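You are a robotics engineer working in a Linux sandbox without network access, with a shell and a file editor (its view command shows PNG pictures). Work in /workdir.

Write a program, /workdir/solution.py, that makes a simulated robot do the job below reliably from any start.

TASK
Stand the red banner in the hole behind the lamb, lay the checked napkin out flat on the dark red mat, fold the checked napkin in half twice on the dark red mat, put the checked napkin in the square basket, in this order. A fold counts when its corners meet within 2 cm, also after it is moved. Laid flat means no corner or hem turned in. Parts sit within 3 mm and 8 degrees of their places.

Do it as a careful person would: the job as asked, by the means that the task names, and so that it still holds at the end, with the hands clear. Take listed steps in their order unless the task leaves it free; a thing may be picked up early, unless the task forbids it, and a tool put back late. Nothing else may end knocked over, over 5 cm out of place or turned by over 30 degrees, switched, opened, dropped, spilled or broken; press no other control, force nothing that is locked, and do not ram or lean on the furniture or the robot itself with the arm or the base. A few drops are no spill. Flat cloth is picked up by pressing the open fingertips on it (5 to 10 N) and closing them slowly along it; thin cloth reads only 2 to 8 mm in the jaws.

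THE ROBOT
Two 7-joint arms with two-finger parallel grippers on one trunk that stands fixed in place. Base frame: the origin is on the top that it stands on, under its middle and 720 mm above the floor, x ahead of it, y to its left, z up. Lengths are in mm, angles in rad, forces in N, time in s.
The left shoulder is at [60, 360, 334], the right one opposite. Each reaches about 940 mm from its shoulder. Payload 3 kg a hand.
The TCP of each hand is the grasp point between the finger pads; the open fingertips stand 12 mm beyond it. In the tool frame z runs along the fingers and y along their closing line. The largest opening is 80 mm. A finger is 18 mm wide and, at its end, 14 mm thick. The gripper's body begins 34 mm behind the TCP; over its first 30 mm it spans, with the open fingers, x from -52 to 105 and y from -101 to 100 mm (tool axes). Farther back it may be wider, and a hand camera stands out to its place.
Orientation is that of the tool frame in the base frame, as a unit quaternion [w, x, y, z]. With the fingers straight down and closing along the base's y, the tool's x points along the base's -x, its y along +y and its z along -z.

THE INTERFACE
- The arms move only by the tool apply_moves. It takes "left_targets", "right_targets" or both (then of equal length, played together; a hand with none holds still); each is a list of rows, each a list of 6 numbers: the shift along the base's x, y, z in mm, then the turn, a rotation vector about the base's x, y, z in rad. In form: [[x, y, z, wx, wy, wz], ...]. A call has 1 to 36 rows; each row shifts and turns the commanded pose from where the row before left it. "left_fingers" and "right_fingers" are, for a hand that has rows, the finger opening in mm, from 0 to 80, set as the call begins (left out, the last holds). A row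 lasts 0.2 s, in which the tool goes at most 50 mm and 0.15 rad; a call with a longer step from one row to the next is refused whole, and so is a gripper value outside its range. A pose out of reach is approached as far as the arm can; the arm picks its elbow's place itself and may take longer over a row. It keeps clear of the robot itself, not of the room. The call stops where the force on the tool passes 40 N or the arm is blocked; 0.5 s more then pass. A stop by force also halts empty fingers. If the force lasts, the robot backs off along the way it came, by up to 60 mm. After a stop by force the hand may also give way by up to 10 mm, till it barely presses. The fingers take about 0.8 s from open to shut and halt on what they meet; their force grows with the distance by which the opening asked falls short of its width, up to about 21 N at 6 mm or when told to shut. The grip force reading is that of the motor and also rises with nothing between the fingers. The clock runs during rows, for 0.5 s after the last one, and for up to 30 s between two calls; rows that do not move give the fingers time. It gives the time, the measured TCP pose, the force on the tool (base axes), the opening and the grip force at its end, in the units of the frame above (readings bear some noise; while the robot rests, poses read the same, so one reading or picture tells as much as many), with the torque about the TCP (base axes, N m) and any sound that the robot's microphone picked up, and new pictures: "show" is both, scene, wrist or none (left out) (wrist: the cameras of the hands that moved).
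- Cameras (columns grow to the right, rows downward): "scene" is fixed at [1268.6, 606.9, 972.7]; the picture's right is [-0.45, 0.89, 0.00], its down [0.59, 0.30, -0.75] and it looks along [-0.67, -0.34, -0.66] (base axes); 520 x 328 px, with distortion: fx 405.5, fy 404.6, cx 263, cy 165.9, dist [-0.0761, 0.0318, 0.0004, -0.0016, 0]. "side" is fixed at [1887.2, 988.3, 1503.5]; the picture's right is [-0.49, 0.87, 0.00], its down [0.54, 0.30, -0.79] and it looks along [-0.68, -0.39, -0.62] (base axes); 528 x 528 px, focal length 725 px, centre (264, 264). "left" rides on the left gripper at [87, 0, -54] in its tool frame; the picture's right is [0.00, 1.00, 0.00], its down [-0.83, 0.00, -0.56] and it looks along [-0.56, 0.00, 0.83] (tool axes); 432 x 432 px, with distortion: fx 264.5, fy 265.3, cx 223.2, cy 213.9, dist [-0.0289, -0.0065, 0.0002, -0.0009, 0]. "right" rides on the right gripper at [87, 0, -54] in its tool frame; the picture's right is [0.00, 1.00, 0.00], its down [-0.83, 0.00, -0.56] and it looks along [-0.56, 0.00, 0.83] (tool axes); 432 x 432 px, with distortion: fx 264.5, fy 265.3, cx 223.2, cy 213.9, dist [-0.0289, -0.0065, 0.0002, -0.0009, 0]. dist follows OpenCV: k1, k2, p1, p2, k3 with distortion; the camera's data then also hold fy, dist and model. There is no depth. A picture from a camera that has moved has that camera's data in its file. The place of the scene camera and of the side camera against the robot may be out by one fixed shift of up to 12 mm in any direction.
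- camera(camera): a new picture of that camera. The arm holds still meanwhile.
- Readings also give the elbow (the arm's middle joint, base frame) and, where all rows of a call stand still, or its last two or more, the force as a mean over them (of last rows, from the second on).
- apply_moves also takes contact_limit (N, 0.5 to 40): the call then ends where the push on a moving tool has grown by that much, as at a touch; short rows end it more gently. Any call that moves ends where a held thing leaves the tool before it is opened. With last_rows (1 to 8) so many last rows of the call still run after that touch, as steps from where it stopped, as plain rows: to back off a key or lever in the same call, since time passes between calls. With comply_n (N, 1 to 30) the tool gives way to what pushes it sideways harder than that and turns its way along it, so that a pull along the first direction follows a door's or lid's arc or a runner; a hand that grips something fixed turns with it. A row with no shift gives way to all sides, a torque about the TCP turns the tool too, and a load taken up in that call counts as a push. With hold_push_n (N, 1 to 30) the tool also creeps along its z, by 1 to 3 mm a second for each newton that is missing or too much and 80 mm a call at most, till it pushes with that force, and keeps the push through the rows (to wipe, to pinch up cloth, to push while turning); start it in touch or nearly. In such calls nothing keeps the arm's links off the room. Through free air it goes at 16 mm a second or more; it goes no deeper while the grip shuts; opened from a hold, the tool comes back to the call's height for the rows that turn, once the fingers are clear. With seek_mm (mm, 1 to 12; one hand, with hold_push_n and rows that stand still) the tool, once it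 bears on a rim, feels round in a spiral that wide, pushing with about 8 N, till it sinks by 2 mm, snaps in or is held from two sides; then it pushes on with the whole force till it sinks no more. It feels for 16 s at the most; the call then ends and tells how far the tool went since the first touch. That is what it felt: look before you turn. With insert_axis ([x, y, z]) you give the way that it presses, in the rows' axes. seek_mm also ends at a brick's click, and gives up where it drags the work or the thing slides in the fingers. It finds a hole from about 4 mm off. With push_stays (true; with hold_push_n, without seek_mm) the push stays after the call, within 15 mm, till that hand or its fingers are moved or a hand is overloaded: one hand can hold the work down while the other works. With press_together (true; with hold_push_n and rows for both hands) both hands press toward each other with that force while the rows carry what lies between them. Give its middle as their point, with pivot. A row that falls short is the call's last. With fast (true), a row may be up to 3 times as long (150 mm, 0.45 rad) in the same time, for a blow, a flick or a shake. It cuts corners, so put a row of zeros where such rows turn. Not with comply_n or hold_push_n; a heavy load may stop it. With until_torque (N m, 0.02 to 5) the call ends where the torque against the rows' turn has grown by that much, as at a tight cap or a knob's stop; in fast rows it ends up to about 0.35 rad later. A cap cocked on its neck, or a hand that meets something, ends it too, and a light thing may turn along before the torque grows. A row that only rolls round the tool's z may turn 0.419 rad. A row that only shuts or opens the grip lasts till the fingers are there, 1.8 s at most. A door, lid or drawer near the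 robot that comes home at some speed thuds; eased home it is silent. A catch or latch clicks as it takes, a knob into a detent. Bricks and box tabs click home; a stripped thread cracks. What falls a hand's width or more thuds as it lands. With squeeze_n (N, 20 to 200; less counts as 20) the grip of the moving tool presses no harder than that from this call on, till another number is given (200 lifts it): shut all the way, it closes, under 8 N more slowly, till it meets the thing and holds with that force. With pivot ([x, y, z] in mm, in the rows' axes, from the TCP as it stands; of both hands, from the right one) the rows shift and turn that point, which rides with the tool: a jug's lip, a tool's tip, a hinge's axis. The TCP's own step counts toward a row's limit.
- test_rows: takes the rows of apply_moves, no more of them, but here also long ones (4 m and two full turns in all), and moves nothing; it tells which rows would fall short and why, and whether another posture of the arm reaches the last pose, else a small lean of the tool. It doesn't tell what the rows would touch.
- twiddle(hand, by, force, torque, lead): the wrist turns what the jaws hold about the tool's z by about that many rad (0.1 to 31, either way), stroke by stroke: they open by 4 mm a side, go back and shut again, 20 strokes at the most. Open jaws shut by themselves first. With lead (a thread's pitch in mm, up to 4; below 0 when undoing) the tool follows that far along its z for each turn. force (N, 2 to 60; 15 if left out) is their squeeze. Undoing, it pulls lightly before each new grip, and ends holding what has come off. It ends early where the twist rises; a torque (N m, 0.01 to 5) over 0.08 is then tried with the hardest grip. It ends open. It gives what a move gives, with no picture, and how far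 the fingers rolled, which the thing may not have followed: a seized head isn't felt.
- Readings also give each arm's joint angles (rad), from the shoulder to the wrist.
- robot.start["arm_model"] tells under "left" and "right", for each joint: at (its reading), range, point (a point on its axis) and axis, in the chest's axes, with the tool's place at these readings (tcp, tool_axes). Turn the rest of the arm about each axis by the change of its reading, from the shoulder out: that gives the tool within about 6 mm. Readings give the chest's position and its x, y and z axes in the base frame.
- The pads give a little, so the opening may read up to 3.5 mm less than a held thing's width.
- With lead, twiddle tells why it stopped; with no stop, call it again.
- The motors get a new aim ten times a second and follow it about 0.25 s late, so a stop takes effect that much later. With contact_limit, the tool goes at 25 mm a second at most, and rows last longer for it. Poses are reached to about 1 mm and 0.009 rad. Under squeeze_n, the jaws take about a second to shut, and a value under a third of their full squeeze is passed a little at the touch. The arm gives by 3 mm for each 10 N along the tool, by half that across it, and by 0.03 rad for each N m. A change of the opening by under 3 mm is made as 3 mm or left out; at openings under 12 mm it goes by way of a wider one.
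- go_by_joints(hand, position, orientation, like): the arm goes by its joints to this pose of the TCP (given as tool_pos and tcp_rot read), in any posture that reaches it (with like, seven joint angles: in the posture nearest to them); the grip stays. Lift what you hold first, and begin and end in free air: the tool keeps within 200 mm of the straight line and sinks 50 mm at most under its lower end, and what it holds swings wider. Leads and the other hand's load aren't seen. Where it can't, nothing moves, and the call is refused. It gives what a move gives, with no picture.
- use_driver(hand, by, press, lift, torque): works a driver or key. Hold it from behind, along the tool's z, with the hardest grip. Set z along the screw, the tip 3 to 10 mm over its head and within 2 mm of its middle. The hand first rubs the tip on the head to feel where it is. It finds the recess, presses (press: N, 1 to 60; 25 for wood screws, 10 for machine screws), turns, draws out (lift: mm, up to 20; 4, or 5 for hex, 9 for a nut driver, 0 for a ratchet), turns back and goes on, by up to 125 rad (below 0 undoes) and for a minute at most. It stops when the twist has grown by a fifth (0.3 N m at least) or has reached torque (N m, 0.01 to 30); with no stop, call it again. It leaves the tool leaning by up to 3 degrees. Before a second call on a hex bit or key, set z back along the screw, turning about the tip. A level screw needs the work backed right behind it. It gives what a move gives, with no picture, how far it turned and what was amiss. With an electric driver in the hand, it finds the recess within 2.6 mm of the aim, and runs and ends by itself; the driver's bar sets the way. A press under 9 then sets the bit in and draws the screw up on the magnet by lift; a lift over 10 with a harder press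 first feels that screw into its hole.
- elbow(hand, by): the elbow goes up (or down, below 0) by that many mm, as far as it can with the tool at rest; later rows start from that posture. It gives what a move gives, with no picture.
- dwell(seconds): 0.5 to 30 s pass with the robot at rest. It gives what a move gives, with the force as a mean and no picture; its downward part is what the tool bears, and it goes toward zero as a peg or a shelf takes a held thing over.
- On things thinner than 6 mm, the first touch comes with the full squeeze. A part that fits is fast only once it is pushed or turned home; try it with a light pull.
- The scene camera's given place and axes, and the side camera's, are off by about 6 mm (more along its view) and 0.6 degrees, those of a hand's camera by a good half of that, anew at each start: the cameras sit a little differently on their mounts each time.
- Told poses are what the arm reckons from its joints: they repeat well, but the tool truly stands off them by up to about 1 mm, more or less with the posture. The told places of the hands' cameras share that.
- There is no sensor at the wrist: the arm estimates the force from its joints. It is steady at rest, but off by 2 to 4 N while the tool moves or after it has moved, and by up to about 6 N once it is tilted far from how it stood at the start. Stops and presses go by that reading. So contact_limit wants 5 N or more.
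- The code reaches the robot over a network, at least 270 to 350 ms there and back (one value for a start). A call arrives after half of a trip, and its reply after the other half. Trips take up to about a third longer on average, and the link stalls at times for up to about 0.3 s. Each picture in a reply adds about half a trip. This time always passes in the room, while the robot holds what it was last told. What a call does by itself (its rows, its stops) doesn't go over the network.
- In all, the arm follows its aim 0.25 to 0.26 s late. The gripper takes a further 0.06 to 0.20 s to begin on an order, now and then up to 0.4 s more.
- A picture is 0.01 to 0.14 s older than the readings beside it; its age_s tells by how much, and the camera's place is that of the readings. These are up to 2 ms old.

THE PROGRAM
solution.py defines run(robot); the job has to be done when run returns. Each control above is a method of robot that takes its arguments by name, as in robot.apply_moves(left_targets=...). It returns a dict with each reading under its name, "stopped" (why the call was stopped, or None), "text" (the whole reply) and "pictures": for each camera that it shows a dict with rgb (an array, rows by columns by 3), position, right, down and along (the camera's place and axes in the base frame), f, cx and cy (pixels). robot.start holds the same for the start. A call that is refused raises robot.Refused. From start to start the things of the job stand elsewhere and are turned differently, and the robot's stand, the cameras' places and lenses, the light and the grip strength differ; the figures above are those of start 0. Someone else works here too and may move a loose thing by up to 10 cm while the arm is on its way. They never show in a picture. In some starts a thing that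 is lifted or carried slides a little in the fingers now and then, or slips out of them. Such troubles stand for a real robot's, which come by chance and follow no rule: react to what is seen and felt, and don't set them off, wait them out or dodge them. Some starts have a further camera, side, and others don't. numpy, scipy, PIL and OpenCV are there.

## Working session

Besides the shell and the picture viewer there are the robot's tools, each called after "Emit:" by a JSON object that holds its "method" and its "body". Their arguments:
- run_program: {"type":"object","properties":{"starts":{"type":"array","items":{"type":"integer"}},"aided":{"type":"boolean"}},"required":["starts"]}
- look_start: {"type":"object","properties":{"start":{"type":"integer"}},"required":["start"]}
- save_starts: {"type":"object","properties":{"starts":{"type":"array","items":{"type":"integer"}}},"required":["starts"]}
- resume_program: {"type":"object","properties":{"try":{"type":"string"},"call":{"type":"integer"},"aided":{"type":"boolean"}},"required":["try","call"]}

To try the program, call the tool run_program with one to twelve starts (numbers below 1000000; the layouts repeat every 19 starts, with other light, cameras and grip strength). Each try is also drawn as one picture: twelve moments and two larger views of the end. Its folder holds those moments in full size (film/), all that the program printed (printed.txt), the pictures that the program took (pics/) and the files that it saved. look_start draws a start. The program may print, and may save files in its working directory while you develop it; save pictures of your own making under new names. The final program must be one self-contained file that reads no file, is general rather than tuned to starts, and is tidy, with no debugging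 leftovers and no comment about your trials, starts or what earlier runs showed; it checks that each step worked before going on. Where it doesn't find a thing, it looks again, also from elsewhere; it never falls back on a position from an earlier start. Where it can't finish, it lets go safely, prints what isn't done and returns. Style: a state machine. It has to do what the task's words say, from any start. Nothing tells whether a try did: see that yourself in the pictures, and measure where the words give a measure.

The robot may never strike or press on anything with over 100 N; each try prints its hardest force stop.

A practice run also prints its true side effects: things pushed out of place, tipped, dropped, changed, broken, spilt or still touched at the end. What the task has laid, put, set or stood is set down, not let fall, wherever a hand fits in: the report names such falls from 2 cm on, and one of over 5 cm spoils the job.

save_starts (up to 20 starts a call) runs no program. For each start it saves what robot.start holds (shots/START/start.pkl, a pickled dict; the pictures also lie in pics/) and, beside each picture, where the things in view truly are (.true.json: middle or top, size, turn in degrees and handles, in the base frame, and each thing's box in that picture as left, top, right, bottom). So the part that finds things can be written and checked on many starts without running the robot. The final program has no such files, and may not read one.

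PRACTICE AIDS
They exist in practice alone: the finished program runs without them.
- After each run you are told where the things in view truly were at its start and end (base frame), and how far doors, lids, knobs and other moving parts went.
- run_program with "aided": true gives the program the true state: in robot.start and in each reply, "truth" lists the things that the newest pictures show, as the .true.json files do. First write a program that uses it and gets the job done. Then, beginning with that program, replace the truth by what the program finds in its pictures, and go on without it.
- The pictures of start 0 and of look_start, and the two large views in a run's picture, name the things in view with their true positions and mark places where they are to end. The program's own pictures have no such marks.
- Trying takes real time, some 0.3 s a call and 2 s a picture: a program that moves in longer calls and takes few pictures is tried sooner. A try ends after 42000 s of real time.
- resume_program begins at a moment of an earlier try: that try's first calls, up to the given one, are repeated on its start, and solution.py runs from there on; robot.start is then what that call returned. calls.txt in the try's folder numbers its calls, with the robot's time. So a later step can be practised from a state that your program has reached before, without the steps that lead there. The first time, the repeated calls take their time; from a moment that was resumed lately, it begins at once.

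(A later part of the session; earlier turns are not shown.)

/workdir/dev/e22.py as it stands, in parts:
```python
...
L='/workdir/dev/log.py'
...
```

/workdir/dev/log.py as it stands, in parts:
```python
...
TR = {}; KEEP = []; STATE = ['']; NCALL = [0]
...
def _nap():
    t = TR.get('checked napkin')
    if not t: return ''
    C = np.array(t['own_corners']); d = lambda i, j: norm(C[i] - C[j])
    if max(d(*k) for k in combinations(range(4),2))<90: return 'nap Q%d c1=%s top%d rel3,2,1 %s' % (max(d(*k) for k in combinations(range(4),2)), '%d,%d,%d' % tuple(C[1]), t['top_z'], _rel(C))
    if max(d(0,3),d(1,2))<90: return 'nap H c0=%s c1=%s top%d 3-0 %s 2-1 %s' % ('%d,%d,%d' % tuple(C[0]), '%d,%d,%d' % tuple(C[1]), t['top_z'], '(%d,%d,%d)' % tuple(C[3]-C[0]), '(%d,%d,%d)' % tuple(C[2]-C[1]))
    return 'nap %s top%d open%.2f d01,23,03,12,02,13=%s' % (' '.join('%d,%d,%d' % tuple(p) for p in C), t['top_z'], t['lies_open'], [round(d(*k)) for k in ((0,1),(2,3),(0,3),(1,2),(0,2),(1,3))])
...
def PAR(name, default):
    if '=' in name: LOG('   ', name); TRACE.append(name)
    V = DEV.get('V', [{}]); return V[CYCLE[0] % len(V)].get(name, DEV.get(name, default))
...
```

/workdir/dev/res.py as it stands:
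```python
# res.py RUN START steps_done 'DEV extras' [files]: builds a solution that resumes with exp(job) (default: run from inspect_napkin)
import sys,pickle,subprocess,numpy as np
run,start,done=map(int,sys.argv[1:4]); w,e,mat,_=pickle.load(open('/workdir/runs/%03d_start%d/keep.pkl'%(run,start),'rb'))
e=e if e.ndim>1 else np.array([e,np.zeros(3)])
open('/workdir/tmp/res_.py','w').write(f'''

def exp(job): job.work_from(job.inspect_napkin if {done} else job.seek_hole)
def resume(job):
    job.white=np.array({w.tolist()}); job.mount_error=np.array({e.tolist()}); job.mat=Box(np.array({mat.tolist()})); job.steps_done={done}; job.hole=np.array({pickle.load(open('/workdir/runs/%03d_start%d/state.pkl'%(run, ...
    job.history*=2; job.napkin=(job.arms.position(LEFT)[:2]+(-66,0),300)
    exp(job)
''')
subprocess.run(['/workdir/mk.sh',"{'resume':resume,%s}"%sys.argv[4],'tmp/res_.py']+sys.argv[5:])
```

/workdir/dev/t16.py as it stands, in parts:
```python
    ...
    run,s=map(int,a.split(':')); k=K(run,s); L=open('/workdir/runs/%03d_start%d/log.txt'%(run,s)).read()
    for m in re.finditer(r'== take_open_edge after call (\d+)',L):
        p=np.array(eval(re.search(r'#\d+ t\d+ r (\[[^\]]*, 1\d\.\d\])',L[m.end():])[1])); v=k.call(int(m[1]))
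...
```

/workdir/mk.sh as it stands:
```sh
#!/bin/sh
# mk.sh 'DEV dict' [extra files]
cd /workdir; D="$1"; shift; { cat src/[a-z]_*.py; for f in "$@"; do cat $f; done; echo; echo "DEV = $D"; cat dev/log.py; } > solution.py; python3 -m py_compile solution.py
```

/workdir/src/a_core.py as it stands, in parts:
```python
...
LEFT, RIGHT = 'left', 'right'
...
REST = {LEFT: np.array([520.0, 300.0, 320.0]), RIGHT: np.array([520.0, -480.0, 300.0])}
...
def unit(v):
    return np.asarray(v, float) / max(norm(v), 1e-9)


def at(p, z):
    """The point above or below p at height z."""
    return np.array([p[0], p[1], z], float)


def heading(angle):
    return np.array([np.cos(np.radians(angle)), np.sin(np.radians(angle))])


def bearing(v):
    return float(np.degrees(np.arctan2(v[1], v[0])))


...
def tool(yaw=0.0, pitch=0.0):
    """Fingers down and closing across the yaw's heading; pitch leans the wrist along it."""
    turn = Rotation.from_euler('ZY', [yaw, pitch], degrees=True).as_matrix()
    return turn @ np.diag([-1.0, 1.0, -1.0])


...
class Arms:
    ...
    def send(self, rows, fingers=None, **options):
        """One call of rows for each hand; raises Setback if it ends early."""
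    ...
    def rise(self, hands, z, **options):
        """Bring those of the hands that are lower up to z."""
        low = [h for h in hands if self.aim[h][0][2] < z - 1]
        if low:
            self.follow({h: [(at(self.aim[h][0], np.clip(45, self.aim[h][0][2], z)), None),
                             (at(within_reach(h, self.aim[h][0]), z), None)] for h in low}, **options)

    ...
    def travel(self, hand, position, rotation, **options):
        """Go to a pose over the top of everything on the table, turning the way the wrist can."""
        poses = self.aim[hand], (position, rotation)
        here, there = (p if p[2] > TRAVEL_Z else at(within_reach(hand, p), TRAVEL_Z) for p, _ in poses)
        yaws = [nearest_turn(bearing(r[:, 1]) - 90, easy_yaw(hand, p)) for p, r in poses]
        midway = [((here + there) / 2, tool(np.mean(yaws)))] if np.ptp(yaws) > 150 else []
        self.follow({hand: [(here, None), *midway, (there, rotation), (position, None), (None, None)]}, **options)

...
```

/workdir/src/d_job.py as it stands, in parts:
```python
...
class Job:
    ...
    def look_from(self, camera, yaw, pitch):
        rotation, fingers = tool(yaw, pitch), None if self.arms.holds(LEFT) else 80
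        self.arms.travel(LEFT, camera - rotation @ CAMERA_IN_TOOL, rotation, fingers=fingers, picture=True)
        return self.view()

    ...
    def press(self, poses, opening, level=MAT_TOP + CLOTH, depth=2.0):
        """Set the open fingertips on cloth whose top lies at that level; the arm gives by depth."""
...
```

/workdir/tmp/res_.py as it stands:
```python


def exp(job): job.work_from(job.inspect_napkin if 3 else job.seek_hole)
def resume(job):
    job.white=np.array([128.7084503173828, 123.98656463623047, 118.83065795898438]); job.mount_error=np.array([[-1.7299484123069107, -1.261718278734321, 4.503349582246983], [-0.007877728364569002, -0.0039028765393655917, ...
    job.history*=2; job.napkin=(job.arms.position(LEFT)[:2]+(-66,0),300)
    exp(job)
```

Emit:
{"method": "run_program", "body": {"starts": [400,401,402,403,404,405,406,407,408,409,410,411], "aided": true}}

```text
start 400: the program ran to its end; ended at 515 s after 164 calls; force stops 0; side effects: none; picture: runs/208_start400/film.png
truly, at the start (base frame, mm): plaster lamb middle [292.0, 217.0, 40.0], turned 162.0 degrees; easter banner middle [437.0, 200.0, 73.0], turned -83.0 degrees; checked napkin middle [599.0, 322.0, 11.0], its own corners [[504.0, 440.0, 1.0], [507.0, 224.0, 1.0], [690.0, 192.0, 1.0], [683.0, 427.0, 1.0]], 48% lying open; dark red mat top [414.0, -150.0, 4.0], turned -90.0 degrees; square basket top [361.0, 413.0, 5.0], turned -90.0 degrees; white egg middle [546.0, 742.0, 71.0], turned 0.0 degrees; square basket middle [361.0, 413.0, 15.0], turned -90.0 degrees; dye bowl middle [290.0, 750.0, 80.0], turned 0.0 degrees; white egg middle [494.0, 794.0, 71.0], turned 0.0 degrees; banner block middle [433.0, 227.0, 12.0], turned -83.0 degrees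; dark red mat middle [414.0, -150.0, 2.0], turned -90.0 degrees; boiled egg tray middle [520.0, 820.0, 50.0], turned 90.0 degrees; white egg middle [546.0, 846.0, 71.0], turned 0.0 degrees
truly, at the end (base frame, mm): plaster lamb middle [291.0, 217.0, 40.0], turned 162.0 degrees; easter banner middle [358.0, 189.0, 71.0], turned -32.0 degrees; checked napkin middle [351.0, 395.0, 16.0], its own corners [[277.0, 331.0, 13.0], [288.0, 325.0, 6.0], [294.0, 329.0, 6.0], [285.0, 332.0, 7.0]], 24% lying open; dark red mat top [414.0, -150.0, 4.0], turned -90.0 degrees; square basket top [363.0, 411.0, 5.0], turned -90.0 degrees; small t-shirt middle [369.0, -584.0, 52.0], its own corners (two of the hem, then the upper outer ends) [[479.0, -559.0, 55.0], [476.0, -634.0, 49.0], [397.0, -651.0, 51.0], [400.0, -521.0, 52.0]], the middle of its top edge [480.0, -582.0, 51.0], 29% lying open; folded t-shirt middle [376.0, -582.0, 31.0], turned -89.0 degrees; banner block middle [431.0, 226.0, 12.0], turned -82.0 degrees; folded t-shirt middle [387.0, -589.0, 10.0], turned -91.0 degrees; square basket middle [363.0, 411.0, 15.0], turned -90.0 degrees
return_basket: stopped in row 36 (left hand): the held thing left the tool
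The job is done.
seek plan [0.48] fetc [0.74] spre Ul [0.98] smoo [1.00] fold [0.53/10,12] fold [0.29/30(-8,-12,0)(-12,-25,2)(-7,-25,14)] nip_ [0.28/20 g19] nip_ [0.27/18 g9] brin lay_ Ur [0.22/18 g7] [0.22/18] retu [0.24/18(1,-7,-6)(-3,-16,-8)(-6,-10,-8)] retu [0.24/18(1,-8,-6)(-2,-17,-7)(-6,-11,-7)] t=515 real 757

start 401: the program ran to its end; ended at 476 s after 150 calls; force stops 0; side effects: none; picture: runs/208_start401/film.png
truly, at the start (base frame, mm): plaster lamb middle [277.0, 204.0, 40.0], turned -178.0 degrees; easter banner middle [411.0, 214.0, 73.0], turned -78.0 degrees; checked napkin middle [599.0, 322.0, 11.0], its own corners [[504.0, 440.0, 1.0], [507.0, 224.0, 1.0], [690.0, 192.0, 1.0], [683.0, 427.0, 1.0]], 48% lying open; dark red mat top [414.0, -145.0, 4.0], turned -89.0 degrees; square basket top [361.0, 413.0, 5.0], turned -90.0 degrees; square basket middle [361.0, 413.0, 15.0], turned -90.0 degrees; white egg middle [546.0, 742.0, 71.0], turned 0.0 degrees; dye bowl middle [290.0, 750.0, 80.0], turned 0.0 degrees; white egg middle [494.0, 794.0, 71.0], turned 0.0 degrees; dark red mat middle [414.0, -145.0, 2.0], turned -89.0 degrees; banner block middle [406.0, 241.0, 12.0], turned -78.0 degrees; boiled egg tray middle [520.0, 820.0, 50.0], turned 90.0 degrees; white egg middle [546.0, 846.0, 71.0], turned 0.0 degrees
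truly, at the end (base frame, mm): plaster lamb middle [277.0, 204.0, 40.0], turned -177.0 degrees; easter banner middle [345.0, 193.0, 71.0], turned -29.0 degrees; checked napkin middle [361.0, 402.0, 16.0], its own corners [[293.0, 336.0, 14.0], [296.0, 337.0, 17.0], [297.0, 338.0, 10.0], [300.0, 340.0, 7.0]], 24% lying open; dark red mat top [414.0, -145.0, 4.0], turned -89.0 degrees; square basket top [363.0, 412.0, 5.0], turned -90.0 degrees; small t-shirt middle [369.0, -584.0, 52.0], its own corners (two of the hem, then the upper outer ends) [[479.0, -559.0, 55.0], [476.0, -634.0, 49.0], [397.0, -651.0, 51.0], [400.0, -521.0, 52.0]], the middle of its top edge [480.0, -582.0, 51.0], 29% lying open; folded t-shirt middle [376.0, -582.0, 31.0], turned -89.0 degrees; banner block middle [406.0, 240.0, 12.0], turned -79.0 degrees; folded t-shirt middle [387.0, -589.0, 10.0], turned -91.0 degrees; square basket middle [363.0, 412.0, 15.0], turned -90.0 degrees
bring_basket: stopped in row 23 (left hand): the held thing left the tool
The job is done.
seek plan [0.48] fetc [0.75] spre [1.00] fold [0.52/6,9] fold [0.28/24(-4,-10,0)(-16,-18,2)(-8,-17,3)] nip_ [0.26/6 g5] brin [0.26/6 g6] brin lay_ Ur [0.24/11 g4] [0.24/11] retu [0.24/11(4,-7,-7)(2,-4,-4)(1,-3,3)] t=476 real 691

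start 402: the program ran to its end; ended at 435 s after 137 calls; force stops 0; side effects: none; picture: runs/208_start402/film.png
truly, at the start (base frame, mm): plaster lamb middle [225.0, 224.0, 40.0], turned 161.0 degrees; easter banner middle [430.0, 217.0, 73.0], turned -98.0 degrees; checked napkin middle [599.0, 322.0, 11.0], its own corners [[504.0, 440.0, 1.0], [507.0, 224.0, 1.0], [690.0, 192.0, 1.0], [683.0, 427.0, 1.0]], 48% lying open; dark red mat top [419.0, -157.0, 4.0], turned -89.0 degrees; square basket top [361.0, 413.0, 5.0], turned -90.0 degrees; square basket middle [361.0, 413.0, 15.0], turned -90.0 degrees; banner block middle [433.0, 244.0, 12.0], turned -98.0 degrees; white egg middle [546.0, 742.0, 71.0], turned 0.0 degrees; dark red mat middle [419.0, -157.0, 2.0], turned -89.0 degrees; dye bowl middle [290.0, 750.0, 80.0], turned 0.0 degrees
truly, at the end (base frame, mm): plaster lamb middle [225.0, 224.0, 40.0], turned 161.0 degrees; easter banner middle [287.0, 191.0, 71.0], turned -44.0 degrees; checked napkin middle [354.0, 407.0, 13.0], its own corners [[286.0, 345.0, 10.0], [288.0, 336.0, 10.0], [288.0, 341.0, 10.0], [288.0, 342.0, 9.0]], 25% lying open; dark red mat top [419.0, -157.0, 4.0], turned -89.0 degrees; square basket top [359.0, 416.0, 5.0], turned -90.0 degrees; small t-shirt middle [369.0, -584.0, 52.0], its own corners (two of the hem, then the upper outer ends) [[479.0, -559.0, 55.0], [476.0, -634.0, 49.0], [397.0, -651.0, 51.0], [400.0, -521.0, 52.0]], the middle of its top edge [480.0, -582.0, 51.0], 29% lying open; folded t-shirt middle [376.0, -582.0, 31.0], turned -89.0 degrees; banner block middle [432.0, 244.0, 12.0], turned -97.0 degrees; folded t-shirt middle [387.0, -589.0, 10.0], turned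 -91.0 degrees; square basket middle [359.0, 416.0, 15.0], turned -90.0 degrees
The job is done.
seek plan [0.48] fetc [0.75] spre [1.00] fold [0.51/6,10] fold [0.28/20(-5,-9,0)(-11,-17,2)(-7,-17,3)] nip_ [0.26/6 g5] brin lay_ Ur [0.25/9 g6] [0.25/9] retu [0.25/9(-3,-2,-1)(-4,-2,0)(-9,-2,0)] t=434 real 637

start 403: the program ran to its end; ended at 441 s after 138 calls; force stops 0; side effects: none; picture: runs/208_start403/film.png
truly, at the start (base frame, mm): plaster lamb middle [275.0, 246.0, 40.0], turned 169.0 degrees; easter banner middle [432.0, 209.0, 73.0], turned -103.0 degrees; checked napkin middle [599.0, 322.0, 11.0], its own corners [[504.0, 440.0, 1.0], [507.0, 224.0, 1.0], [690.0, 192.0, 1.0], [683.0, 427.0, 1.0]], 48% lying open; dark red mat top [438.0, -153.0, 4.0], turned -91.0 degrees; square basket top [361.0, 413.0, 5.0], turned -90.0 degrees; square basket middle [361.0, 413.0, 15.0], turned -90.0 degrees; white egg middle [546.0, 742.0, 71.0], turned 0.0 degrees; dark red mat middle [438.0, -153.0, 2.0], turned -91.0 degrees; banner block middle [438.0, 236.0, 12.0], turned -103.0 degrees; white egg middle [494.0, 794.0, 71.0], turned 0.0 degrees; dye bowl middle [290.0, 750.0, 80.0], turned 0.0 degrees
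truly, at the end (base frame, mm): plaster lamb middle [276.0, 246.0, 40.0], turned 169.0 degrees; easter banner middle [342.0, 222.0, 71.0], turned -34.0 degrees; checked napkin middle [363.0, 391.0, 16.0], its own corners [[285.0, 345.0, 13.0], [287.0, 334.0, 11.0], [289.0, 342.0, 12.0], [286.0, 342.0, 12.0]], 23% lying open; dark red mat top [438.0, -153.0, 4.0], turned -91.0 degrees; square basket top [361.0, 411.0, 5.0], turned -90.0 degrees; small t-shirt middle [369.0, -584.0, 52.0], its own corners (two of the hem, then the upper outer ends) [[479.0, -559.0, 55.0], [476.0, -634.0, 49.0], [397.0, -651.0, 51.0], [400.0, -521.0, 52.0]], the middle of its top edge [480.0, -582.0, 51.0], 29% lying open; folded t-shirt middle [376.0, -582.0, 31.0], turned -89.0 degrees; banner block middle [436.0, 235.0, 12.0], turned -101.0 degrees; folded t-shirt middle [387.0, -589.0, 10.0], turned -91.0 degrees; square basket middle [361.0, 411.0, 15.0], turned -90.0 degrees
The job is done.
seek plan [0.48] fetc [0.74] spre [1.00] fold [0.52/6,10] fold [0.27/21(-4,-6,0)(-11,-18,0)(-6,-16,2)] nip_ [0.26/6 g4] brin lay_ Ur [0.23/8 g9] [0.23/8] retu [0.23/11(-3,-1,-1)(-3,-4,-1)(-11,-2,-2)] t=441 real 666

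start 404: the program ran to its end; ended at 490 s after 151 calls; force stops 0; side effects: none; picture: runs/208_start404/film.png
truly, at the start (base frame, mm): plaster lamb middle [269.0, 225.0, 40.0], turned 163.0 degrees; easter banner middle [439.0, 226.0, 73.0], turned -88.0 degrees; checked napkin middle [599.0, 322.0, 11.0], its own corners [[504.0, 440.0, 1.0], [507.0, 224.0, 1.0], [690.0, 192.0, 1.0], [683.0, 427.0, 1.0]], 48% lying open; dark red mat top [398.0, -149.0, 4.0], turned -90.0 degrees; square basket top [361.0, 413.0, 5.0], turned -90.0 degrees; square basket middle [361.0, 413.0, 15.0], turned -90.0 degrees; dye bowl middle [290.0, 750.0, 80.0], turned 0.0 degrees; white egg middle [546.0, 742.0, 71.0], turned 0.0 degrees; banner block middle [438.0, 254.0, 12.0], turned -88.0 degrees; white egg middle [494.0, 794.0, 71.0], turned 0.0 degrees; dark red mat middle [398.0, -149.0, 2.0], turned -90.0 degrees; boiled egg tray middle [520.0, 820.0, 50.0], turned 90.0 degrees
truly, at the end (base frame, mm): plaster lamb middle [269.0, 225.0, 40.0], turned 163.0 degrees; easter banner middle [334.0, 197.0, 71.0], turned -36.0 degrees; checked napkin middle [347.0, 407.0, 17.0], its own corners [[275.0, 349.0, 17.0], [285.0, 342.0, 16.0], [286.0, 342.0, 12.0], [284.0, 342.0, 8.0]], 23% lying open; dark red mat top [398.0, -149.0, 4.0], turned -90.0 degrees; square basket top [360.0, 415.0, 5.0], turned -90.0 degrees; small t-shirt middle [369.0, -584.0, 52.0], its own corners (two of the hem, then the upper outer ends) [[479.0, -559.0, 55.0], [476.0, -634.0, 49.0], [397.0, -651.0, 51.0], [400.0, -521.0, 52.0]], the middle of its top edge [480.0, -582.0, 51.0], 29% lying open; folded t-shirt middle [376.0, -582.0, 31.0], turned -89.0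 degrees; banner block middle [438.0, 254.0, 12.0], turned -88.0 degrees; folded t-shirt middle [387.0, -589.0, 10.0], turned -91.0 degrees; square basket middle [360.0, 415.0, 15.0], turned -90.0 degrees
The job is done.
seek plan [0.48] fetc [0.75] spre Ul [1.00] smoo Ul [1.00] fold Ul [0.52/11,12] fold [0.29/29(-6,-12,0)(-13,-25,2)(-6,-24,11)] nip_ [0.28/11 g9] brin lay_ Ur [0.23/16 g8] [0.23/16] retu [0.23/15(-7,-9,-9)(-7,-11,-5)(-7,-10,-1)] t=490 real 706

start 405: the program ran to its end; ended at 528 s after 162 calls; force stops 0; side effects: none; picture: runs/208_start405/film.png
truly, at the start (base frame, mm): plaster lamb middle [268.0, 437.0, 40.0], turned 177.0 degrees; easter banner middle [476.0, 413.0, 73.0], turned -57.0 degrees; checked napkin middle [599.0, 522.0, 11.0], its own corners [[504.0, 640.0, 1.0], [507.0, 424.0, 1.0], [690.0, 392.0, 1.0], [683.0, 627.0, 1.0]], 48% lying open; dark red mat top [394.0, 46.0, 4.0], turned -91.0 degrees; square basket top [361.0, 613.0, 5.0], turned -90.0 degrees; dark red mat middle [394.0, 46.0, 2.0], turned -91.0 degrees; dye bowl middle [290.0, 950.0, 80.0], turned 0.0 degrees; square basket middle [361.0, 613.0, 15.0], turned -90.0 degrees
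truly, at the end (base frame, mm): plaster lamb middle [268.0, 437.0, 40.0], turned 177.0 degrees; easter banner middle [340.0, 439.0, 71.0], turned 12.0 degrees; checked napkin middle [350.0, 602.0, 13.0], its own corners [[284.0, 535.0, 8.0], [287.0, 529.0, 11.0], [293.0, 532.0, 9.0], [286.0, 532.0, 10.0]], 25% lying open; dark red mat top [394.0, 46.0, 4.0], turned -91.0 degrees; square basket top [363.0, 612.0, 5.0], turned -90.0 degrees; small t-shirt middle [370.0, -384.0, 52.0], its own corners (two of the hem, then the upper outer ends) [[479.0, -364.0, 54.0], [476.0, -435.0, 49.0], [397.0, -451.0, 51.0], [401.0, -322.0, 52.0]], the middle of its top edge [481.0, -383.0, 48.0], 28% lying open; folded t-shirt middle [377.0, -381.0, 31.0], turned -89.0 degrees; folded t-shirt middle [387.0, -389.0, 10.0], turned -92.0 degrees; banner block middle [462.0, 436.0, 12.0], turned -57.0 degrees; dark red mat middle [394.0, 46.0, 2.0], turned -91.0 degrees
The job is done.
seek plan Ul [0.48] fetc [0.73] spre [0.99] smoo [1.00] fold [0.52/10,15] fold Ul Ur [0.28/28(-10,-13,0)(-15,-23,2)(-8,-20,17)] nip_ [0.26/15 g10] brin lay_ [0.25/31 g21] nip_ Ul [0.25/10 g4] [0.25/10] retu [0.25/10(-3,-2,2)(-3,-9,1)(-6,-3,3)] t=528 real 811

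start 406: the program ran to its end; ended at 441 s after 137 calls; force stops 0; side effects: none; picture: runs/208_start406/film.png
truly, at the start (base frame, mm): plaster lamb middle [273.0, 198.0, 40.0], turned 173.0 degrees; easter banner middle [403.0, 216.0, 73.0], turned -95.0 degrees; checked napkin middle [599.0, 322.0, 11.0], its own corners [[504.0, 440.0, 1.0], [507.0, 224.0, 1.0], [690.0, 192.0, 1.0], [683.0, 427.0, 1.0]], 48% lying open; dark red mat top [402.0, -154.0, 4.0], turned -90.0 degrees; square basket top [361.0, 413.0, 5.0], turned -90.0 degrees; square basket middle [361.0, 413.0, 15.0], turned -90.0 degrees; banner block middle [405.0, 243.0, 12.0], turned -95.0 degrees; white egg middle [546.0, 742.0, 71.0], turned 0.0 degrees; dark red mat middle [402.0, -154.0, 2.0], turned -90.0 degrees
truly, at the end (base frame, mm): plaster lamb middle [273.0, 198.0, 40.0], turned 173.0 degrees; easter banner middle [339.0, 176.0, 71.0], turned -39.0 degrees; checked napkin middle [355.0, 398.0, 14.0], its own corners [[288.0, 337.0, 14.0], [283.0, 331.0, 20.0], [292.0, 329.0, 19.0], [294.0, 334.0, 6.0]], 24% lying open; dark red mat top [402.0, -154.0, 4.0], turned -90.0 degrees; square basket top [363.0, 410.0, 5.0], turned -90.0 degrees; small t-shirt middle [369.0, -584.0, 52.0], its own corners (two of the hem, then the upper outer ends) [[479.0, -559.0, 55.0], [476.0, -634.0, 49.0], [397.0, -651.0, 51.0], [400.0, -521.0, 52.0]], the middle of its top edge [480.0, -582.0, 51.0], 29% lying open; folded t-shirt middle [376.0, -582.0, 31.0], turned -89.0 degrees; banner block middle [404.0, 243.0, 12.0], turned -94.0 degrees; folded t-shirt middle [387.0, -589.0, 10.0], turned -91.0 degrees; square basket middle [363.0, 410.0, 15.0],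 turned -90.0 degrees
The job is done.
seek plan [0.48] fetc [0.74] spre [1.00] fold [0.53/7,11] fold [0.28/20(-5,-4,0)(-15,-13,0)(-7,-14,3)] nip_ [0.26/14 g10] brin lay_ Ur [0.23/18 g5] [0.23/18] retu [0.24/18(-3,-6,-8)(-8,-4,5)(-6,5,6)] t=441 real 647

start 407: the program ran to its end; ended at 443 s after 138 calls; force stops 0; side effects: none; picture: runs/208_start407/film.png
truly, at the start (base frame, mm): plaster lamb middle [288.0, 199.0, 40.0], turned 172.0 degrees; easter banner middle [464.0, 207.0, 73.0], turned -57.0 degrees; checked napkin middle [599.0, 322.0, 11.0], its own corners [[504.0, 440.0, 1.0], [507.0, 224.0, 1.0], [690.0, 192.0, 1.0], [683.0, 427.0, 1.0]], 48% lying open; dark red mat top [413.0, -155.0, 4.0], turned -89.0 degrees; square basket top [361.0, 413.0, 5.0], turned -90.0 degrees; dark red mat middle [413.0, -155.0, 2.0], turned -89.0 degrees; square basket middle [361.0, 413.0, 15.0], turned -90.0 degrees; banner block middle [449.0, 230.0, 12.0], turned -57.0 degrees; white egg middle [546.0, 742.0, 71.0], turned 0.0 degrees; dye bowl middle [290.0, 750.0, 80.0], turned 0.0 degrees
truly, at the end (base frame, mm): plaster lamb middle [288.0, 200.0, 40.0], turned 173.0 degrees; easter banner middle [356.0, 182.0, 71.0], turned -27.0 degrees; checked napkin middle [355.0, 404.0, 17.0], its own corners [[289.0, 342.0, 12.0], [288.0, 338.0, 22.0], [285.0, 340.0, 21.0], [290.0, 339.0, 10.0]], 23% lying open; dark red mat top [413.0, -155.0, 4.0], turned -89.0 degrees; square basket top [361.0, 412.0, 5.0], turned -90.0 degrees; small t-shirt middle [369.0, -584.0, 52.0], its own corners (two of the hem, then the upper outer ends) [[479.0, -559.0, 55.0], [476.0, -634.0, 49.0], [397.0, -651.0, 51.0], [400.0, -521.0, 52.0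]], the middle of its top edge [480.0, -582.0, 51.0], 29% lying open; folded t-shirt middle [376.0, -582.0, 31.0], turned -89.0 degrees; banner block middle [450.0, 229.0, 12.0], turned -57.0 degrees; folded t-shirt middle [387.0, -589.0, 10.0], turned -91.0 degrees; square basket middle [361.0, 412.0, 15.0], turned -90.0 degrees
The job is done.
seek plan [0.48] fetc [0.74] spre [1.00] fold [0.53/8,11] fold [0.27/28(-8,-13,0)(-18,-18,4)(-12,-25,4)] nip_ [0.26/11 g5] brin lay_ Ur [0.23/12 g1] [0.23/12] retu [0.23/12(-3,-1,-2)(-2,4,9)(-4,1,10)] t=443 real 650

start 408: the program ran to its end; ended at 456 s after 141 calls; force stops 0; side effects: none; picture: runs/208_start408/film.png
truly, at the start (base frame, mm): plaster lamb middle [278.0, 445.0, 40.0], turned 171.0 degrees; easter banner middle [438.0, 410.0, 73.0], turned -93.0 degrees; checked napkin middle [599.0, 522.0, 11.0], its own corners [[504.0, 640.0, 1.0], [507.0, 424.0, 1.0], [690.0, 392.0, 1.0], [683.0, 627.0, 1.0]], 48% lying open; dark red mat top [394.0, 48.0, 4.0], turned -92.0 degrees; square basket top [361.0, 613.0, 5.0], turned -90.0 degrees; banner block middle [439.0, 437.0, 12.0], turned -93.0 degrees; dark red mat middle [394.0, 48.0, 2.0], turned -92.0 degrees; square basket middle [361.0, 613.0, 15.0], turned -90.0 degrees
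truly, at the end (base frame, mm): plaster lamb middle [278.0, 444.0, 40.0], turned 171.0 degrees; easter banner middle [348.0, 445.0, 71.0], turned 16.0 degrees; checked napkin middle [357.0, 606.0, 13.0], its own corners [[288.0, 545.0, 15.0], [289.0, 537.0, 11.0], [291.0, 542.0, 13.0], [289.0, 542.0, 13.0]], 24% lying open; dark red mat top [394.0, 48.0, 4.0], turned -92.0 degrees; square basket top [361.0, 615.0, 5.0], turned -90.0 degrees; small t-shirt middle [370.0, -384.0, 52.0], its own corners (two of the hem, then the upper outer ends) [[480.0, -363.0, 54.0], [477.0, -436.0, 49.0], [397.0, -451.0, 51.0], [402.0, -322.0, 52.0]], the middle of its top edge [482.0, -384.0, 48.0], 28% lying open; folded t-shirt middle [377.0, -381.0, 31.0], turned -90.0 degrees; folded t-shirt middle [388.0, -389.0, 10.0], turned -92.0 degrees; banner block middle [439.0, 437.0, 12.0], turned -93.0 degrees; dark red mat middle [394.0, 48.0, 2.0], turned -92.0 degrees
The job is done.
seek plan [0.48] fetc [0.74] spre [0.99] fold [0.53/5,9] fold Ul [0.27/28(-11,-9,0)(-21,-18,1)(-16,-16,2)] nip_ [0.27/10 g7] brin lay_ Ur [0.25/10 g5] Ul [0.25/10] retu [0.24/9(-3,-1,-2)(-3,-3,-2)(-8,-1,-4)] t=456 real 749

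start 409: the program ran to its end; ended at 456 s after 139 calls; force stops 0; side effects: none; picture: runs/208_start409/film.png
truly, at the start (base frame, mm): plaster lamb middle [241.0, 214.0, 40.0], turned 162.0 degrees; easter banner middle [447.0, 212.0, 73.0], turned -98.0 degrees; checked napkin middle [599.0, 322.0, 11.0], its own corners [[504.0, 440.0, 1.0], [507.0, 224.0, 1.0], [690.0, 192.0, 1.0], [683.0, 427.0, 1.0]], 48% lying open; dark red mat top [405.0, -152.0, 4.0], turned -91.0 degrees; square basket top [361.0, 413.0, 5.0], turned -90.0 degrees; square basket middle [361.0, 413.0, 15.0], turned -90.0 degrees; white egg middle [546.0, 742.0, 71.0], turned 0.0 degrees; dye bowl middle [290.0, 750.0, 80.0], turned 0.0 degrees; white egg middle [494.0, 794.0, 71.0], turned 0.0 degrees; banner block middle [451.0, 239.0, 12.0], turned -98.0 degrees; boiled egg tray middle [520.0, 820.0, 50.0], turned 90.0 degrees; white egg middle [546.0, 846.0, 71.0], turned 0.0 degrees; dark red mat middle [405.0, -152.0, 2.0], turned -91.0 degrees
truly, at the end (base frame, mm): plaster lamb middle [241.0, 214.0, 40.0], turned 162.0 degrees; easter banner middle [304.0, 181.0, 71.0], turned -44.0 degrees; checked napkin middle [352.0, 401.0, 12.0], its own corners [[281.0, 334.0, 14.0], [290.0, 329.0, 9.0], [291.0, 334.0, 8.0], [288.0, 336.0, 10.0]], 24% lying open; dark red mat top [405.0, -152.0, 4.0], turned -91.0 degrees; square basket top [363.0, 411.0, 5.0], turned -90.0 degrees; small t-shirt middle [369.0, -584.0, 52.0], its own corners (two of the hem, then the upper outer ends) [[479.0, -559.0, 55.0], [476.0, -634.0, 49.0], [397.0, -651.0, 51.0], [400.0, -521.0, 52.0]], the middle of its top edge [480.0, -582.0, 51.0], 29% lying open;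 banner block middle [451.0, 239.0, 12.0], turned -98.0 degrees; folded t-shirt middle [376.0, -582.0, 31.0], turned -89.0 degrees; folded t-shirt middle [387.0, -589.0, 10.0], turned -91.0 degrees; square basket middle [363.0, 411.0, 15.0], turned -90.0 degrees
The job is done.
seek plan [0.48] fetc [0.74] spre [1.00] fold [0.52/7,10] fold [0.29/19(-3,-6,1)(-8,-17,1)(-4,-16,3)] nip_ [0.27/5 g3] brin lay_ Ur [0.24/12 g11] [0.24/12] retu [0.24/12(2,-7,-4)(0,-10,-6)(-5,-9,-5)] t=456 real 694

start 410: the program ran to its end; ended at 442 s after 139 calls; force stops 0; side effects: none; picture: runs/208_start410/film.png
truly, at the start (base frame, mm): plaster lamb middle [214.0, 226.0, 40.0], turned 154.0 degrees; easter banner middle [355.0, 222.0, 73.0], turned -94.0 degrees; checked napkin middle [599.0, 322.0, 11.0], its own corners [[504.0, 440.0, 1.0], [507.0, 224.0, 1.0], [690.0, 192.0, 1.0], [683.0, 427.0, 1.0]], 48% lying open; dark red mat top [414.0, -150.0, 4.0], turned -90.0 degrees; square basket top [361.0, 413.0, 5.0], turned -90.0 degrees; square basket middle [361.0, 413.0, 15.0], turned -90.0 degrees; dark red mat middle [414.0, -150.0, 2.0], turned -90.0 degrees; banner block middle [357.0, 249.0, 12.0], turned -94.0 degrees; white egg middle [546.0, 742.0, 71.0], turned 0.0 degrees; dye bowl middle [290.0, 750.0, 80.0], turned 0.0 degrees
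truly, at the end (base frame, mm): plaster lamb middle [214.0, 226.0, 40.0], turned 154.0 degrees; easter banner middle [276.0, 189.0, 71.0], turned -41.0 degrees; checked napkin middle [356.0, 393.0, 17.0], its own corners [[277.0, 348.0, 6.0], [288.0, 337.0, 10.0], [285.0, 340.0, 7.0], [283.0, 344.0, 6.0]], 22% lying open; dark red mat top [414.0, -150.0, 4.0], turned -90.0 degrees; square basket top [359.0, 413.0, 5.0], turned -90.0 degrees; small t-shirt middle [369.0, -584.0, 52.0], its own corners (two of the hem, then the upper outer ends) [[479.0, -559.0, 55.0], [476.0, -634.0, 49.0], [397.0, -651.0, 51.0], [400.0, -521.0, 52.0]], the middle of its top edge [480.0, -582.0, 51.0], 29% lying open; folded t-shirt middle [376.0, -582.0, 31.0], turned -89.0 degrees; folded t-shirt middle [387.0, -589.0, 10.0], turned -91.0 degrees; banner block middle [357.0, 249.0, 12.0], turned -94.0 degrees; square basket middle [359.0, 413.0, 15.0], turned -90.0 degrees
The job is done.
seek plan Ul [0.48] fetc [0.78] spre [1.00] fold [0.52/4,9] fold [0.28/25(-8,-9,0)(-17,-18,0)(-10,-18,4)] nip_ [0.27/11 g8] brin lay_ Ur [0.22/15 g8] [0.22/15] retu [0.22/16(-4,-6,0)(-8,-8,1)(-11,-11,4)] t=442 real 669

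start 411: the program ran to its end; ended at 471 s after 149 calls; force stops 0; side effects: none; picture: runs/208_start411/film.png
truly, at the start (base frame, mm): plaster lamb middle [257.0, 237.0, 40.0], turned 166.0 degrees; easter banner middle [459.0, 201.0, 73.0], turned -88.0 degrees; checked napkin middle [599.0, 322.0, 11.0], its own corners [[504.0, 440.0, 1.0], [507.0, 224.0, 1.0], [690.0, 192.0, 1.0], [683.0, 427.0, 1.0]], 48% lying open; dark red mat top [417.0, -155.0, 4.0], turned -90.0 degrees; square basket top [361.0, 413.0, 5.0], turned -90.0 degrees; dark red mat middle [417.0, -155.0, 2.0], turned -90.0 degrees; white egg middle [546.0, 742.0, 71.0], turned 0.0 degrees; square basket middle [361.0, 413.0, 15.0], turned -90.0 degrees; white egg middle [494.0, 794.0, 71.0], turned 0.0 degrees; dye bowl middle [290.0, 750.0, 80.0], turned 0.0 degrees; banner block middle [457.0, 228.0, 12.0], turned -87.0 degrees; boiled egg tray middle [520.0, 820.0, 50.0], turned 90.0 degrees; white egg middle [546.0, 846.0, 71.0], turned 0.0 degrees
truly, at the end (base frame, mm): plaster lamb middle [257.0, 237.0, 40.0], turned 166.0 degrees; easter banner middle [325.0, 214.0, 71.0], turned -28.0 degrees; checked napkin middle [352.0, 402.0, 12.0], its own corners [[291.0, 339.0, 6.0], [284.0, 334.0, 21.0], [283.0, 336.0, 20.0], [284.0, 337.0, 9.0]], 24% lying open; dark red mat top [417.0, -155.0, 4.0], turned -90.0 degrees; square basket top [362.0, 411.0, 5.0], turned -90.0 degrees; small t-shirt middle [369.0, -584.0, 52.0], its own corners (two of the hem, then the upper outer ends) [[479.0, -559.0, 55.0], [476.0, -634.0, 49.0], [397.0, -651.0, 51.0], [400.0, -521.0, 52.0]], the middle of its top edge [480.0, -582.0, 51.0], 29% lying open;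 banner block middle [457.0, 228.0, 12.0], turned -87.0 degrees; folded t-shirt middle [376.0, -582.0, 31.0], turned -89.0 degrees; folded t-shirt middle [387.0, -589.0, 10.0], turned -91.0 degrees; square basket middle [362.0, 411.0, 15.0], turned -90.0 degrees
The job is done.
seek plan [0.48] fetc [0.74] spre Ul [1.00] fold [0.52/5,11] fold Ur [0.28/23(-6,-13,0)(-12,-19,2)(-6,-22,4)] nip_ [0.26/18 g11] brin lay_ [0.25/19 g15] nip_ [0.25/17 g3] [0.25/17] retu [0.24/17(-2,7,3)(-3,8,14)(-5,7,15)] t=470 real 667
```

```bash
cd /workdir; cp -r src tmp/src_208; cat > dev/cv.py <<'E'
import glob,re,sys,numpy as np
pat=r'nap Q(\d+) c1=(\S+) top(\d+) rel3,2,1 (\S+)'
rows=[]
for d in sorted(glob.glob('/workdir/runs/*_start*')):
    n=int(d.split('/')[-1][:3])
    if not int(sys.argv[1])<=n<=int(sys.argv[2]) or n in(171,175,181): continue
    try: L=open(d+'/log.txt').read()
    except: continue
    i=L.find('== fold_again'); h=L.rfind('== fold_once',0,i)
    if i<0 or h<0: continue
    a=re.findall(pat,L[i:])
    H=re.findall(r'nap H c0=(\S+) c1=(\S+) top(\d+) 3-0 (\S+) 2-1 (\S+)',L[h:i])
    F=re.findall(r'nap (\S+) (\S+) (\S+) (\S+) top(\d+) open',L[:h])
    if not a or not H: continue
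    f=np.array([eval(x) for x in F[-1][:4]])
    yaw=np.degrees(np.arctan2(*(f[1]-f[0])[1::-1]))
    rows.append((eval(a[0][1])[2],d.split('start')[-1],'S' if 'smooth_napkin' in L else '-','yaw%d'%yaw,'z',f[:,2].tolist(),'H',*H[-1],a[0][3]))
R=sorted(rows,reverse=True)
print(len(R),'curl',sum(r[0]>=12 for r in R),'S&curl',sum(r[0]>=12 and r[2]=='S' for r in R),'S',sum(r[2]=='S' for r in R))
for k,r in enumerate(R):
    if r[0]>=12 or r[2]=='S' or k%5==0: print(*r)
E
python3 dev/cv.py 172 208
```

```text
88 curl 22 S&curl 10 S 17
22 405 S yaw-177 z [5, 15, 9, 5] H 615,23,5 316,25,18 18 (-8,-6,0) (-7,-5,-12) (-10,-13,0)(-15,-23,2)(-8,-20,17)
21 368 - yaw-177 z [5, 17, 5, 5] H 623,8,5 327,6,18 18 (-6,-6,0) (-8,1,-13) (-4,-8,0)(-9,-15,2)(0,-16,16)
21 341 S yaw-176 z [5, 18, 5, 5] H 627,11,5 330,9,18 18 (-8,-7,0) (-8,-2,-13) (-8,-9,0)(-16,-22,2)(-7,-23,16)
19 400 S yaw-176 z [5, 16, 5, 5] H 627,9,5 330,8,16 17 (-7,-7,0) (-5,-1,-11) (-8,-12,0)(-12,-25,2)(-7,-25,14)
19 390 - yaw-178 z [5, 17, 5, 5] H 625,12,5 328,7,17 17 (-7,-8,0) (-9,-2,-8) (-5,-5,0)(-16,-17,3)(-6,-15,14)
18 363 S yaw-174 z [5, 15, 5, 5] H 628,17,5 330,19,16 18 (-10,-5,0) (-7,-3,-11) (-1,-7,0)(-8,-18,2)(-2,-18,13)
18 358 - yaw-177 z [5, 15, 5, 5] H 624,19,5 327,15,16 17 (-7,-7,0) (-9,-2,-8) (-3,-7,0)(-14,-21,3)(-6,-23,13)
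18 339 - yaw-177 z [5, 16, 5, 5] H 625,19,5 329,16,17 17 (-6,-8,0) (-11,-1,-12) (-9,-22,0)(-19,-22,1)(-11,-23,13)
18 337 - yaw-177 z [5, 14, 5, 5] H 624,9,5 328,6,15 17 (-3,-9,0) (-6,2,-10) (-8,-10,0)(-13,-19,1)(-6,-23,13)
18 333 S yaw-172 z [5, 16, 9, 5] H 625,12,5 329,11,16 17 (-9,-7,0) (-9,0,-11) (-3,-11,1)(-9,-16,1)(1,-23,13)
18 297 - yaw-177 z [5, 15, 5, 5] H 624,10,5 328,7,15 18 (-6,-7,0) (-11,2,-10) (-7,-3,0)(-15,-13,0)(-4,-16,13)
17 355 - yaw-176 z [5, 14, 5, 5] H 624,7,5 327,5,15 17 (-3,-9,0) (-6,0,-9) (-8,-8,0)(-16,-23,2)(-8,-23,12)
17 342 S yaw-176 z [5, 14, 5, 5] H 625,19,5 326,17,14 18 (-9,-6,0) (-6,-4,-4) (-4,-7,0)(-11,-21,5)(-4,-21,12)
17 303 - yaw-177 z [5, 14, 5, 5] H 624,15,5 327,11,15 17 (-6,-9,0) (-9,-2,-10) (-3,-3,0)(-7,-14,2)(1,-11,12)
16 404 S yaw-176 z [5, 14, 5, 5] H 619,17,5 321,14,14 15 (-8,-7,0) (-7,-2,-9) (-6,-12,0)(-13,-25,2)(-6,-24,11)
16 330 - yaw-177 z [5, 14, 5, 5] H 624,14,5 326,12,15 17 (-6,-7,0) (-7,-2,-10) (-6,-8,0)(-9,-18,2)(-4,-16,11)
16 306 - yaw-178 z [5, 13, 5, 5] H 625,20,5 327,17,14 17 (-6,-9,0) (-8,-2,-5) (-4,-1,0)(-9,-11,4)(4,-6,11)
15 357 S yaw-170 z [5, 11, 5, 5] H 625,13,5 326,10,13 16 (-9,-6,0) (-6,-4,-8) (-4,-9,0)(-15,-22,1)(-8,-22,10)
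15 334 S yaw-176 z [5, 12, 5, 5] H 624,16,5 326,11,12 16 (-6,-8,0) (-7,-1,-7) (-8,-9,0)(-13,-21,2)(-4,-20,10)
15 308 - yaw-177 z [5, 12, 5, 5] H 624,13,5 327,10,16 17 (-6,-6,0) (-6,-1,-8) (-9,-19,0)(-12,-22,3)(-8,-25,10)
13 369 S yaw-177 z [5, 11, 5, 5] H 627,11,5 328,11,10 17 (-7,-8,0) (-5,0,-2) (-9,-12,0)(-18,-22,4)(-10,-20,8)
13 335 - yaw-178 z [5, 10, 6, 5] H 624,10,5 326,7,11 17 (-6,-8,0) (-8,2,-6) (-8,-12,0)(-12,-21,1)(-6,-24,8)
9 367 - yaw-179 z [5, 6, 5, 5] H 611,26,5 312,24,7 17 (-4,-7,0) (-4,0,-2) (-5,-9,1)(-8,-14,1)(-4,-20,4)
9 336 - yaw-178 z [5, 5, 13, 5] H 625,7,5 325,8,7 17 (-5,-7,0) (-5,-1,-2) (-5,-15,0)(-11,-16,0)(-5,-16,4)
8 406 - yaw-178 z [5, 5, 5, 5] H 624,11,5 324,10,6 18 (-7,-9,0) (-7,0,-1) (-5,-4,0)(-15,-13,0)(-7,-14,3)
8 395 - yaw-178 z [5, 5, 5, 5] H 625,8,5 325,6,6 17 (-7,-6,0) (-6,0,-1) (-8,-16,0)(-18,-21,2)(-11,-21,3)
8 356 - yaw-178 z [5, 5, 5, 5] H 625,11,5 326,12,6 18 (-6,-6,0) (-7,0,-1) (-6,-11,0)(-11,-13,2)(-5,-15,3)
8 353 S yaw-177 z [5, 5, 5, 5] H 624,14,5 325,13,6 16 (-7,-6,0) (-7,-2,-1) (-4,-8,0)(-11,-16,2)(-6,-16,3)
8 345 - yaw-178 z [5, 5, 5, 5] H 625,8,5 325,4,6 17 (-7,-8,0) (-6,-3,-1) (-9,-19,0)(-15,-21,0)(-10,-27,3)
8 314 S yaw-177 z [5, 5, 5, 5] H 624,11,5 325,11,5 17 (-5,-8,0) (-4,-2,0) (-4,-13,0)(-10,-23,2)(-6,-23,3)
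8 310 - yaw179 z [5, 6, 5, 5] H 618,25,5 318,25,7 17 (-5,-8,0) (-5,-1,-2) (-6,-16,0)(-13,-11,1)(-7,-13,3)
7 398 - yaw-178 z [5, 5, 5, 5] H 625,15,5 325,12,5 18 (-5,-7,0) (-6,-1,0) (-13,-13,0)(-21,-18,0)(-14,-23,2)
7 366 - yaw-178 z [5, 5, 5, 5] H 617,19,5 317,18,6 17 (-8,-6,0) (-7,-3,-1) (-8,-16,0)(-14,-11,0)(-8,-15,2)
7 365 S yaw-177 z [5, 5, 5, 5] H 624,14,5 324,11,5 17 (-7,-7,0) (-6,-2,0) (-6,-7,0)(-19,-22,1)(-14,-20,2)
7 347 S yaw-177 z [5, 5, 5, 5] H 619,12,5 319,10,5 17 (-6,-9,0) (-4,-2,0) (-11,-19,0)(-15,-25,0)(-11,-22,2)
7 332 - yaw-178 z [5, 5, 5, 5] H 614,26,5 313,25,6 17 (-5,-8,0) (-4,-2,-1) (-7,-16,0)(-15,-12,1)(-11,-16,2)
7 307 S yaw-178 z [5, 5, 5, 5] H 626,14,5 325,11,5 16 (-7,-7,0) (-5,-2,0) (-7,-14,0)(-15,-22,2)(-9,-21,2)
7 304 S yaw-173 z [5, 5, 5, 5] H 624,14,5 323,13,5 16 (-7,-7,0) (-2,-3,0) (-5,-9,1)(-12,-22,1)(-8,-20,2)
7 302 S yaw-176 z [5, 5, 5, 5] H 627,14,5 327,14,5 16 (-9,-7,0) (-5,-4,0) (-8,-14,0)(-18,-28,1)(-13,-22,2)
6 338 - yaw-178 z [5, 5, 6, 5] H 626,11,5 325,11,5 17 (-8,-7,0) (-6,-2,0) (-8,-7,0)(-16,-17,0)(-11,-16,1)
```

```bash
cd /workdir; for s in 208_start405 208_start400 182_start390 179_start368 178_start358 208_start406 208_start407 182_start393; do echo $s; sed '/== fold_once/q' runs/$s/log.txt | grep -E "== (fetch|spread|smooth|stroke|fold_once)|nap " | sed 's/ top.*//;s/after call//' | tr -s ' ' | awk '/==/{if(l)print "   ",l; l=""; printf "%s",$0; next}{l=$0}END{print ""}' | tail -n +2; done
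```

```text
208_start405
== fetch_napkin 24     nap 553,262,5 407,137,5 372,-83,5 597,-31,5
== spread_napkin 34     nap 616,121,5 322,117,15 320,-181,9 618,-173,5
== smooth_napkin 51     nap 627,125,5 328,114,15 329,-182,9 628,-177,5
== fold_once 59
208_start400
== fetch_napkin 22     nap 540,66,5 462,-36,5 375,-284,10 600,-225,5
== spread_napkin 32     nap 632,106,5 338,99,16 337,-199,5 629,-187,5
== smooth_napkin 51     nap 641,110,5 345,94,16 350,-203,5 643,-192,5
== fold_once 59
182_start390
== fetch_napkin 22     nap 549,69,5 464,-13,5 369,-277,5 598,-224,5
== spread_napkin 32     nap 629,106,5 336,97,17 334,-200,5 628,-190,5
== fold_once 49
179_start368
== fetch_napkin 22     nap 537,64,5 460,-29,5 393,-273,8 597,-227,5
== spread_napkin 32     nap 626,105,5 335,94,17 334,-202,5 625,-195,5
== fold_once 49
178_start358
== fetch_napkin 24     nap 544,78,5 462,-5,5 372,-272,5 597,-214,5
== spread_napkin 34     nap 625,115,5 334,104,15 334,-193,5 628,-182,5
== stroke_corner 51     nap 625,115,5 334,104,15 334,-193,5 630,-182,5
== fold_once 56
208_start406
== fetch_napkin 22     nap 544,71,5 458,-13,5 369,-281,5 597,-220,5
== spread_napkin 32     nap 626,107,5 331,98,5 329,-201,5 626,-190,5
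== fold_once 49
208_start407
== fetch_napkin 22     nap 546,71,5 461,-13,5 375,-280,5 599,-221,5
== spread_napkin 32     nap 626,107,5 330,98,5 331,-203,5 627,-190,5
== fold_once 49
182_start393
== fetch_napkin 22     nap 550,61,5 456,-15,5 371,-286,5 597,-231,5
== spread_napkin 32     nap 632,95,5 342,64,5 366,-233,5 621,-190,5
== smooth_napkin 49     nap 648,99,5 355,53,5 395,-244,5 664,-199,5
== stroke_corner 57     nap 657,92,5 366,45,5 405,-251,5 688,-204,5
== spread_napkin 62     nap 627,-199,6 634,96,5 341,116,5 333,-176,6
== stroke_corner 81     nap 629,-199,6 634,96,5 341,116,5 333,-176,6
== fold_once 86
```

```bash
cd /workdir; cat > dev/x69.py <<'E'

def say(job, tag):
    job.arms.send({LEFT: [np.zeros(6)] * 4, RIGHT: [np.zeros(6)] * 4}, show='both'); print(tag, _nap().split(' top')[0])
def exp(job):
    arms = job.arms; say(job, 'flat')
    C = np.array(TR['checked napkin']['own_corners']); c = C[1, :2]; inward = unit(C[3, :2] - c)
    job.look_from(at(c + 90 * heading(45), 110), -135, -15)
    arms.travel(LEFT, REST[LEFT], tool())
    for inset, depth in PAR('seq', [(2, -3), (2, 2)]):
        job.press({RIGHT: (c + inset * inward, tool(bearing(inward) + 180))}, 0, depth=depth)
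        say(job, 'down %s' % arms.reply['right_wrist_force'])
        arms.rise([RIGHT], 100); say(job, 'press%d,%d' % (inset, depth))
E
python3 dev/res.py 182 390 2 "" dev/x69.py
```

```text
(no output)
```

Emit:
{"method": "resume_program", "body": {"try": "182_start390", "call": 49, "aided": true}}

```text
start 390: the program ran to its end; ended at 195 s after 14 calls; force stops 0; side effects: none; picture: runs/209_start390/film.png
truly, at the start (base frame, mm): plaster lamb middle [241.0, 214.0, 40.0], turned 162.0 degrees; easter banner middle [447.0, 212.0, 73.0], turned -98.0 degrees; checked napkin middle [599.0, 322.0, 11.0], its own corners [[504.0, 440.0, 1.0], [507.0, 224.0, 1.0], [690.0, 192.0, 1.0], [683.0, 427.0, 1.0]], 48% lying open; dark red mat top [405.0, -152.0, 4.0], turned -91.0 degrees; square basket top [361.0, 413.0, 5.0], turned -90.0 degrees; square basket middle [361.0, 413.0, 15.0], turned -90.0 degrees; banner block middle [451.0, 239.0, 12.0], turned -98.0 degrees; white egg middle [546.0, 742.0, 71.0], turned 0.0 degrees; dark red mat middle [405.0, -152.0, 2.0], turned -91.0 degrees; white egg middle [494.0, 794.0, 71.0], turned 0.0 degrees; dye bowl middle [290.0, 750.0, 80.0], turned 0.0 degrees; boiled egg tray middle [520.0, 820.0, 50.0], turned 90.0 degrees
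truly, at the end (base frame, mm): plaster lamb middle [241.0, 214.0, 40.0], turned 162.0 degrees; easter banner middle [304.0, 182.0, 71.0], turned -42.0 degrees; checked napkin middle [477.0, -50.0, 5.0], its own corners [[629.0, 106.0, 5.0], [335.0, 97.0, 15.0], [334.0, -200.0, 5.0], [629.0, -190.0, 5.0]], 99% lying open; dark red mat top [405.0, -152.0, 4.0], turned -91.0 degrees; square basket top [361.0, 413.0, 5.0], turned -90.0 degrees; banner block middle [450.0, 239.0, 12.0], turned -98.0 degrees; dark red mat middle [405.0, -152.0, 2.0], turned -91.0 degrees; square basket middle [361.0, 413.0, 15.0], turned -90.0 degrees
flat nap 629,106,5 336,97,17 334,-200,5 628,-190,5
down [0.3, 0.6, 0.9] nap 629,106,5 332,98,7 334,-200,5 628,-190,5
press2,-3 nap 629,106,5 336,97,16 334,-200,5 628,-190,5
down [-0.1, -0.1, 5.8] nap 629,106,5 332,98,4 334,-200,5 629,-190,5
press2,2 nap 629,106,5 335,97,15 334,-200,5 629,-190,5
t=194 real 35
```

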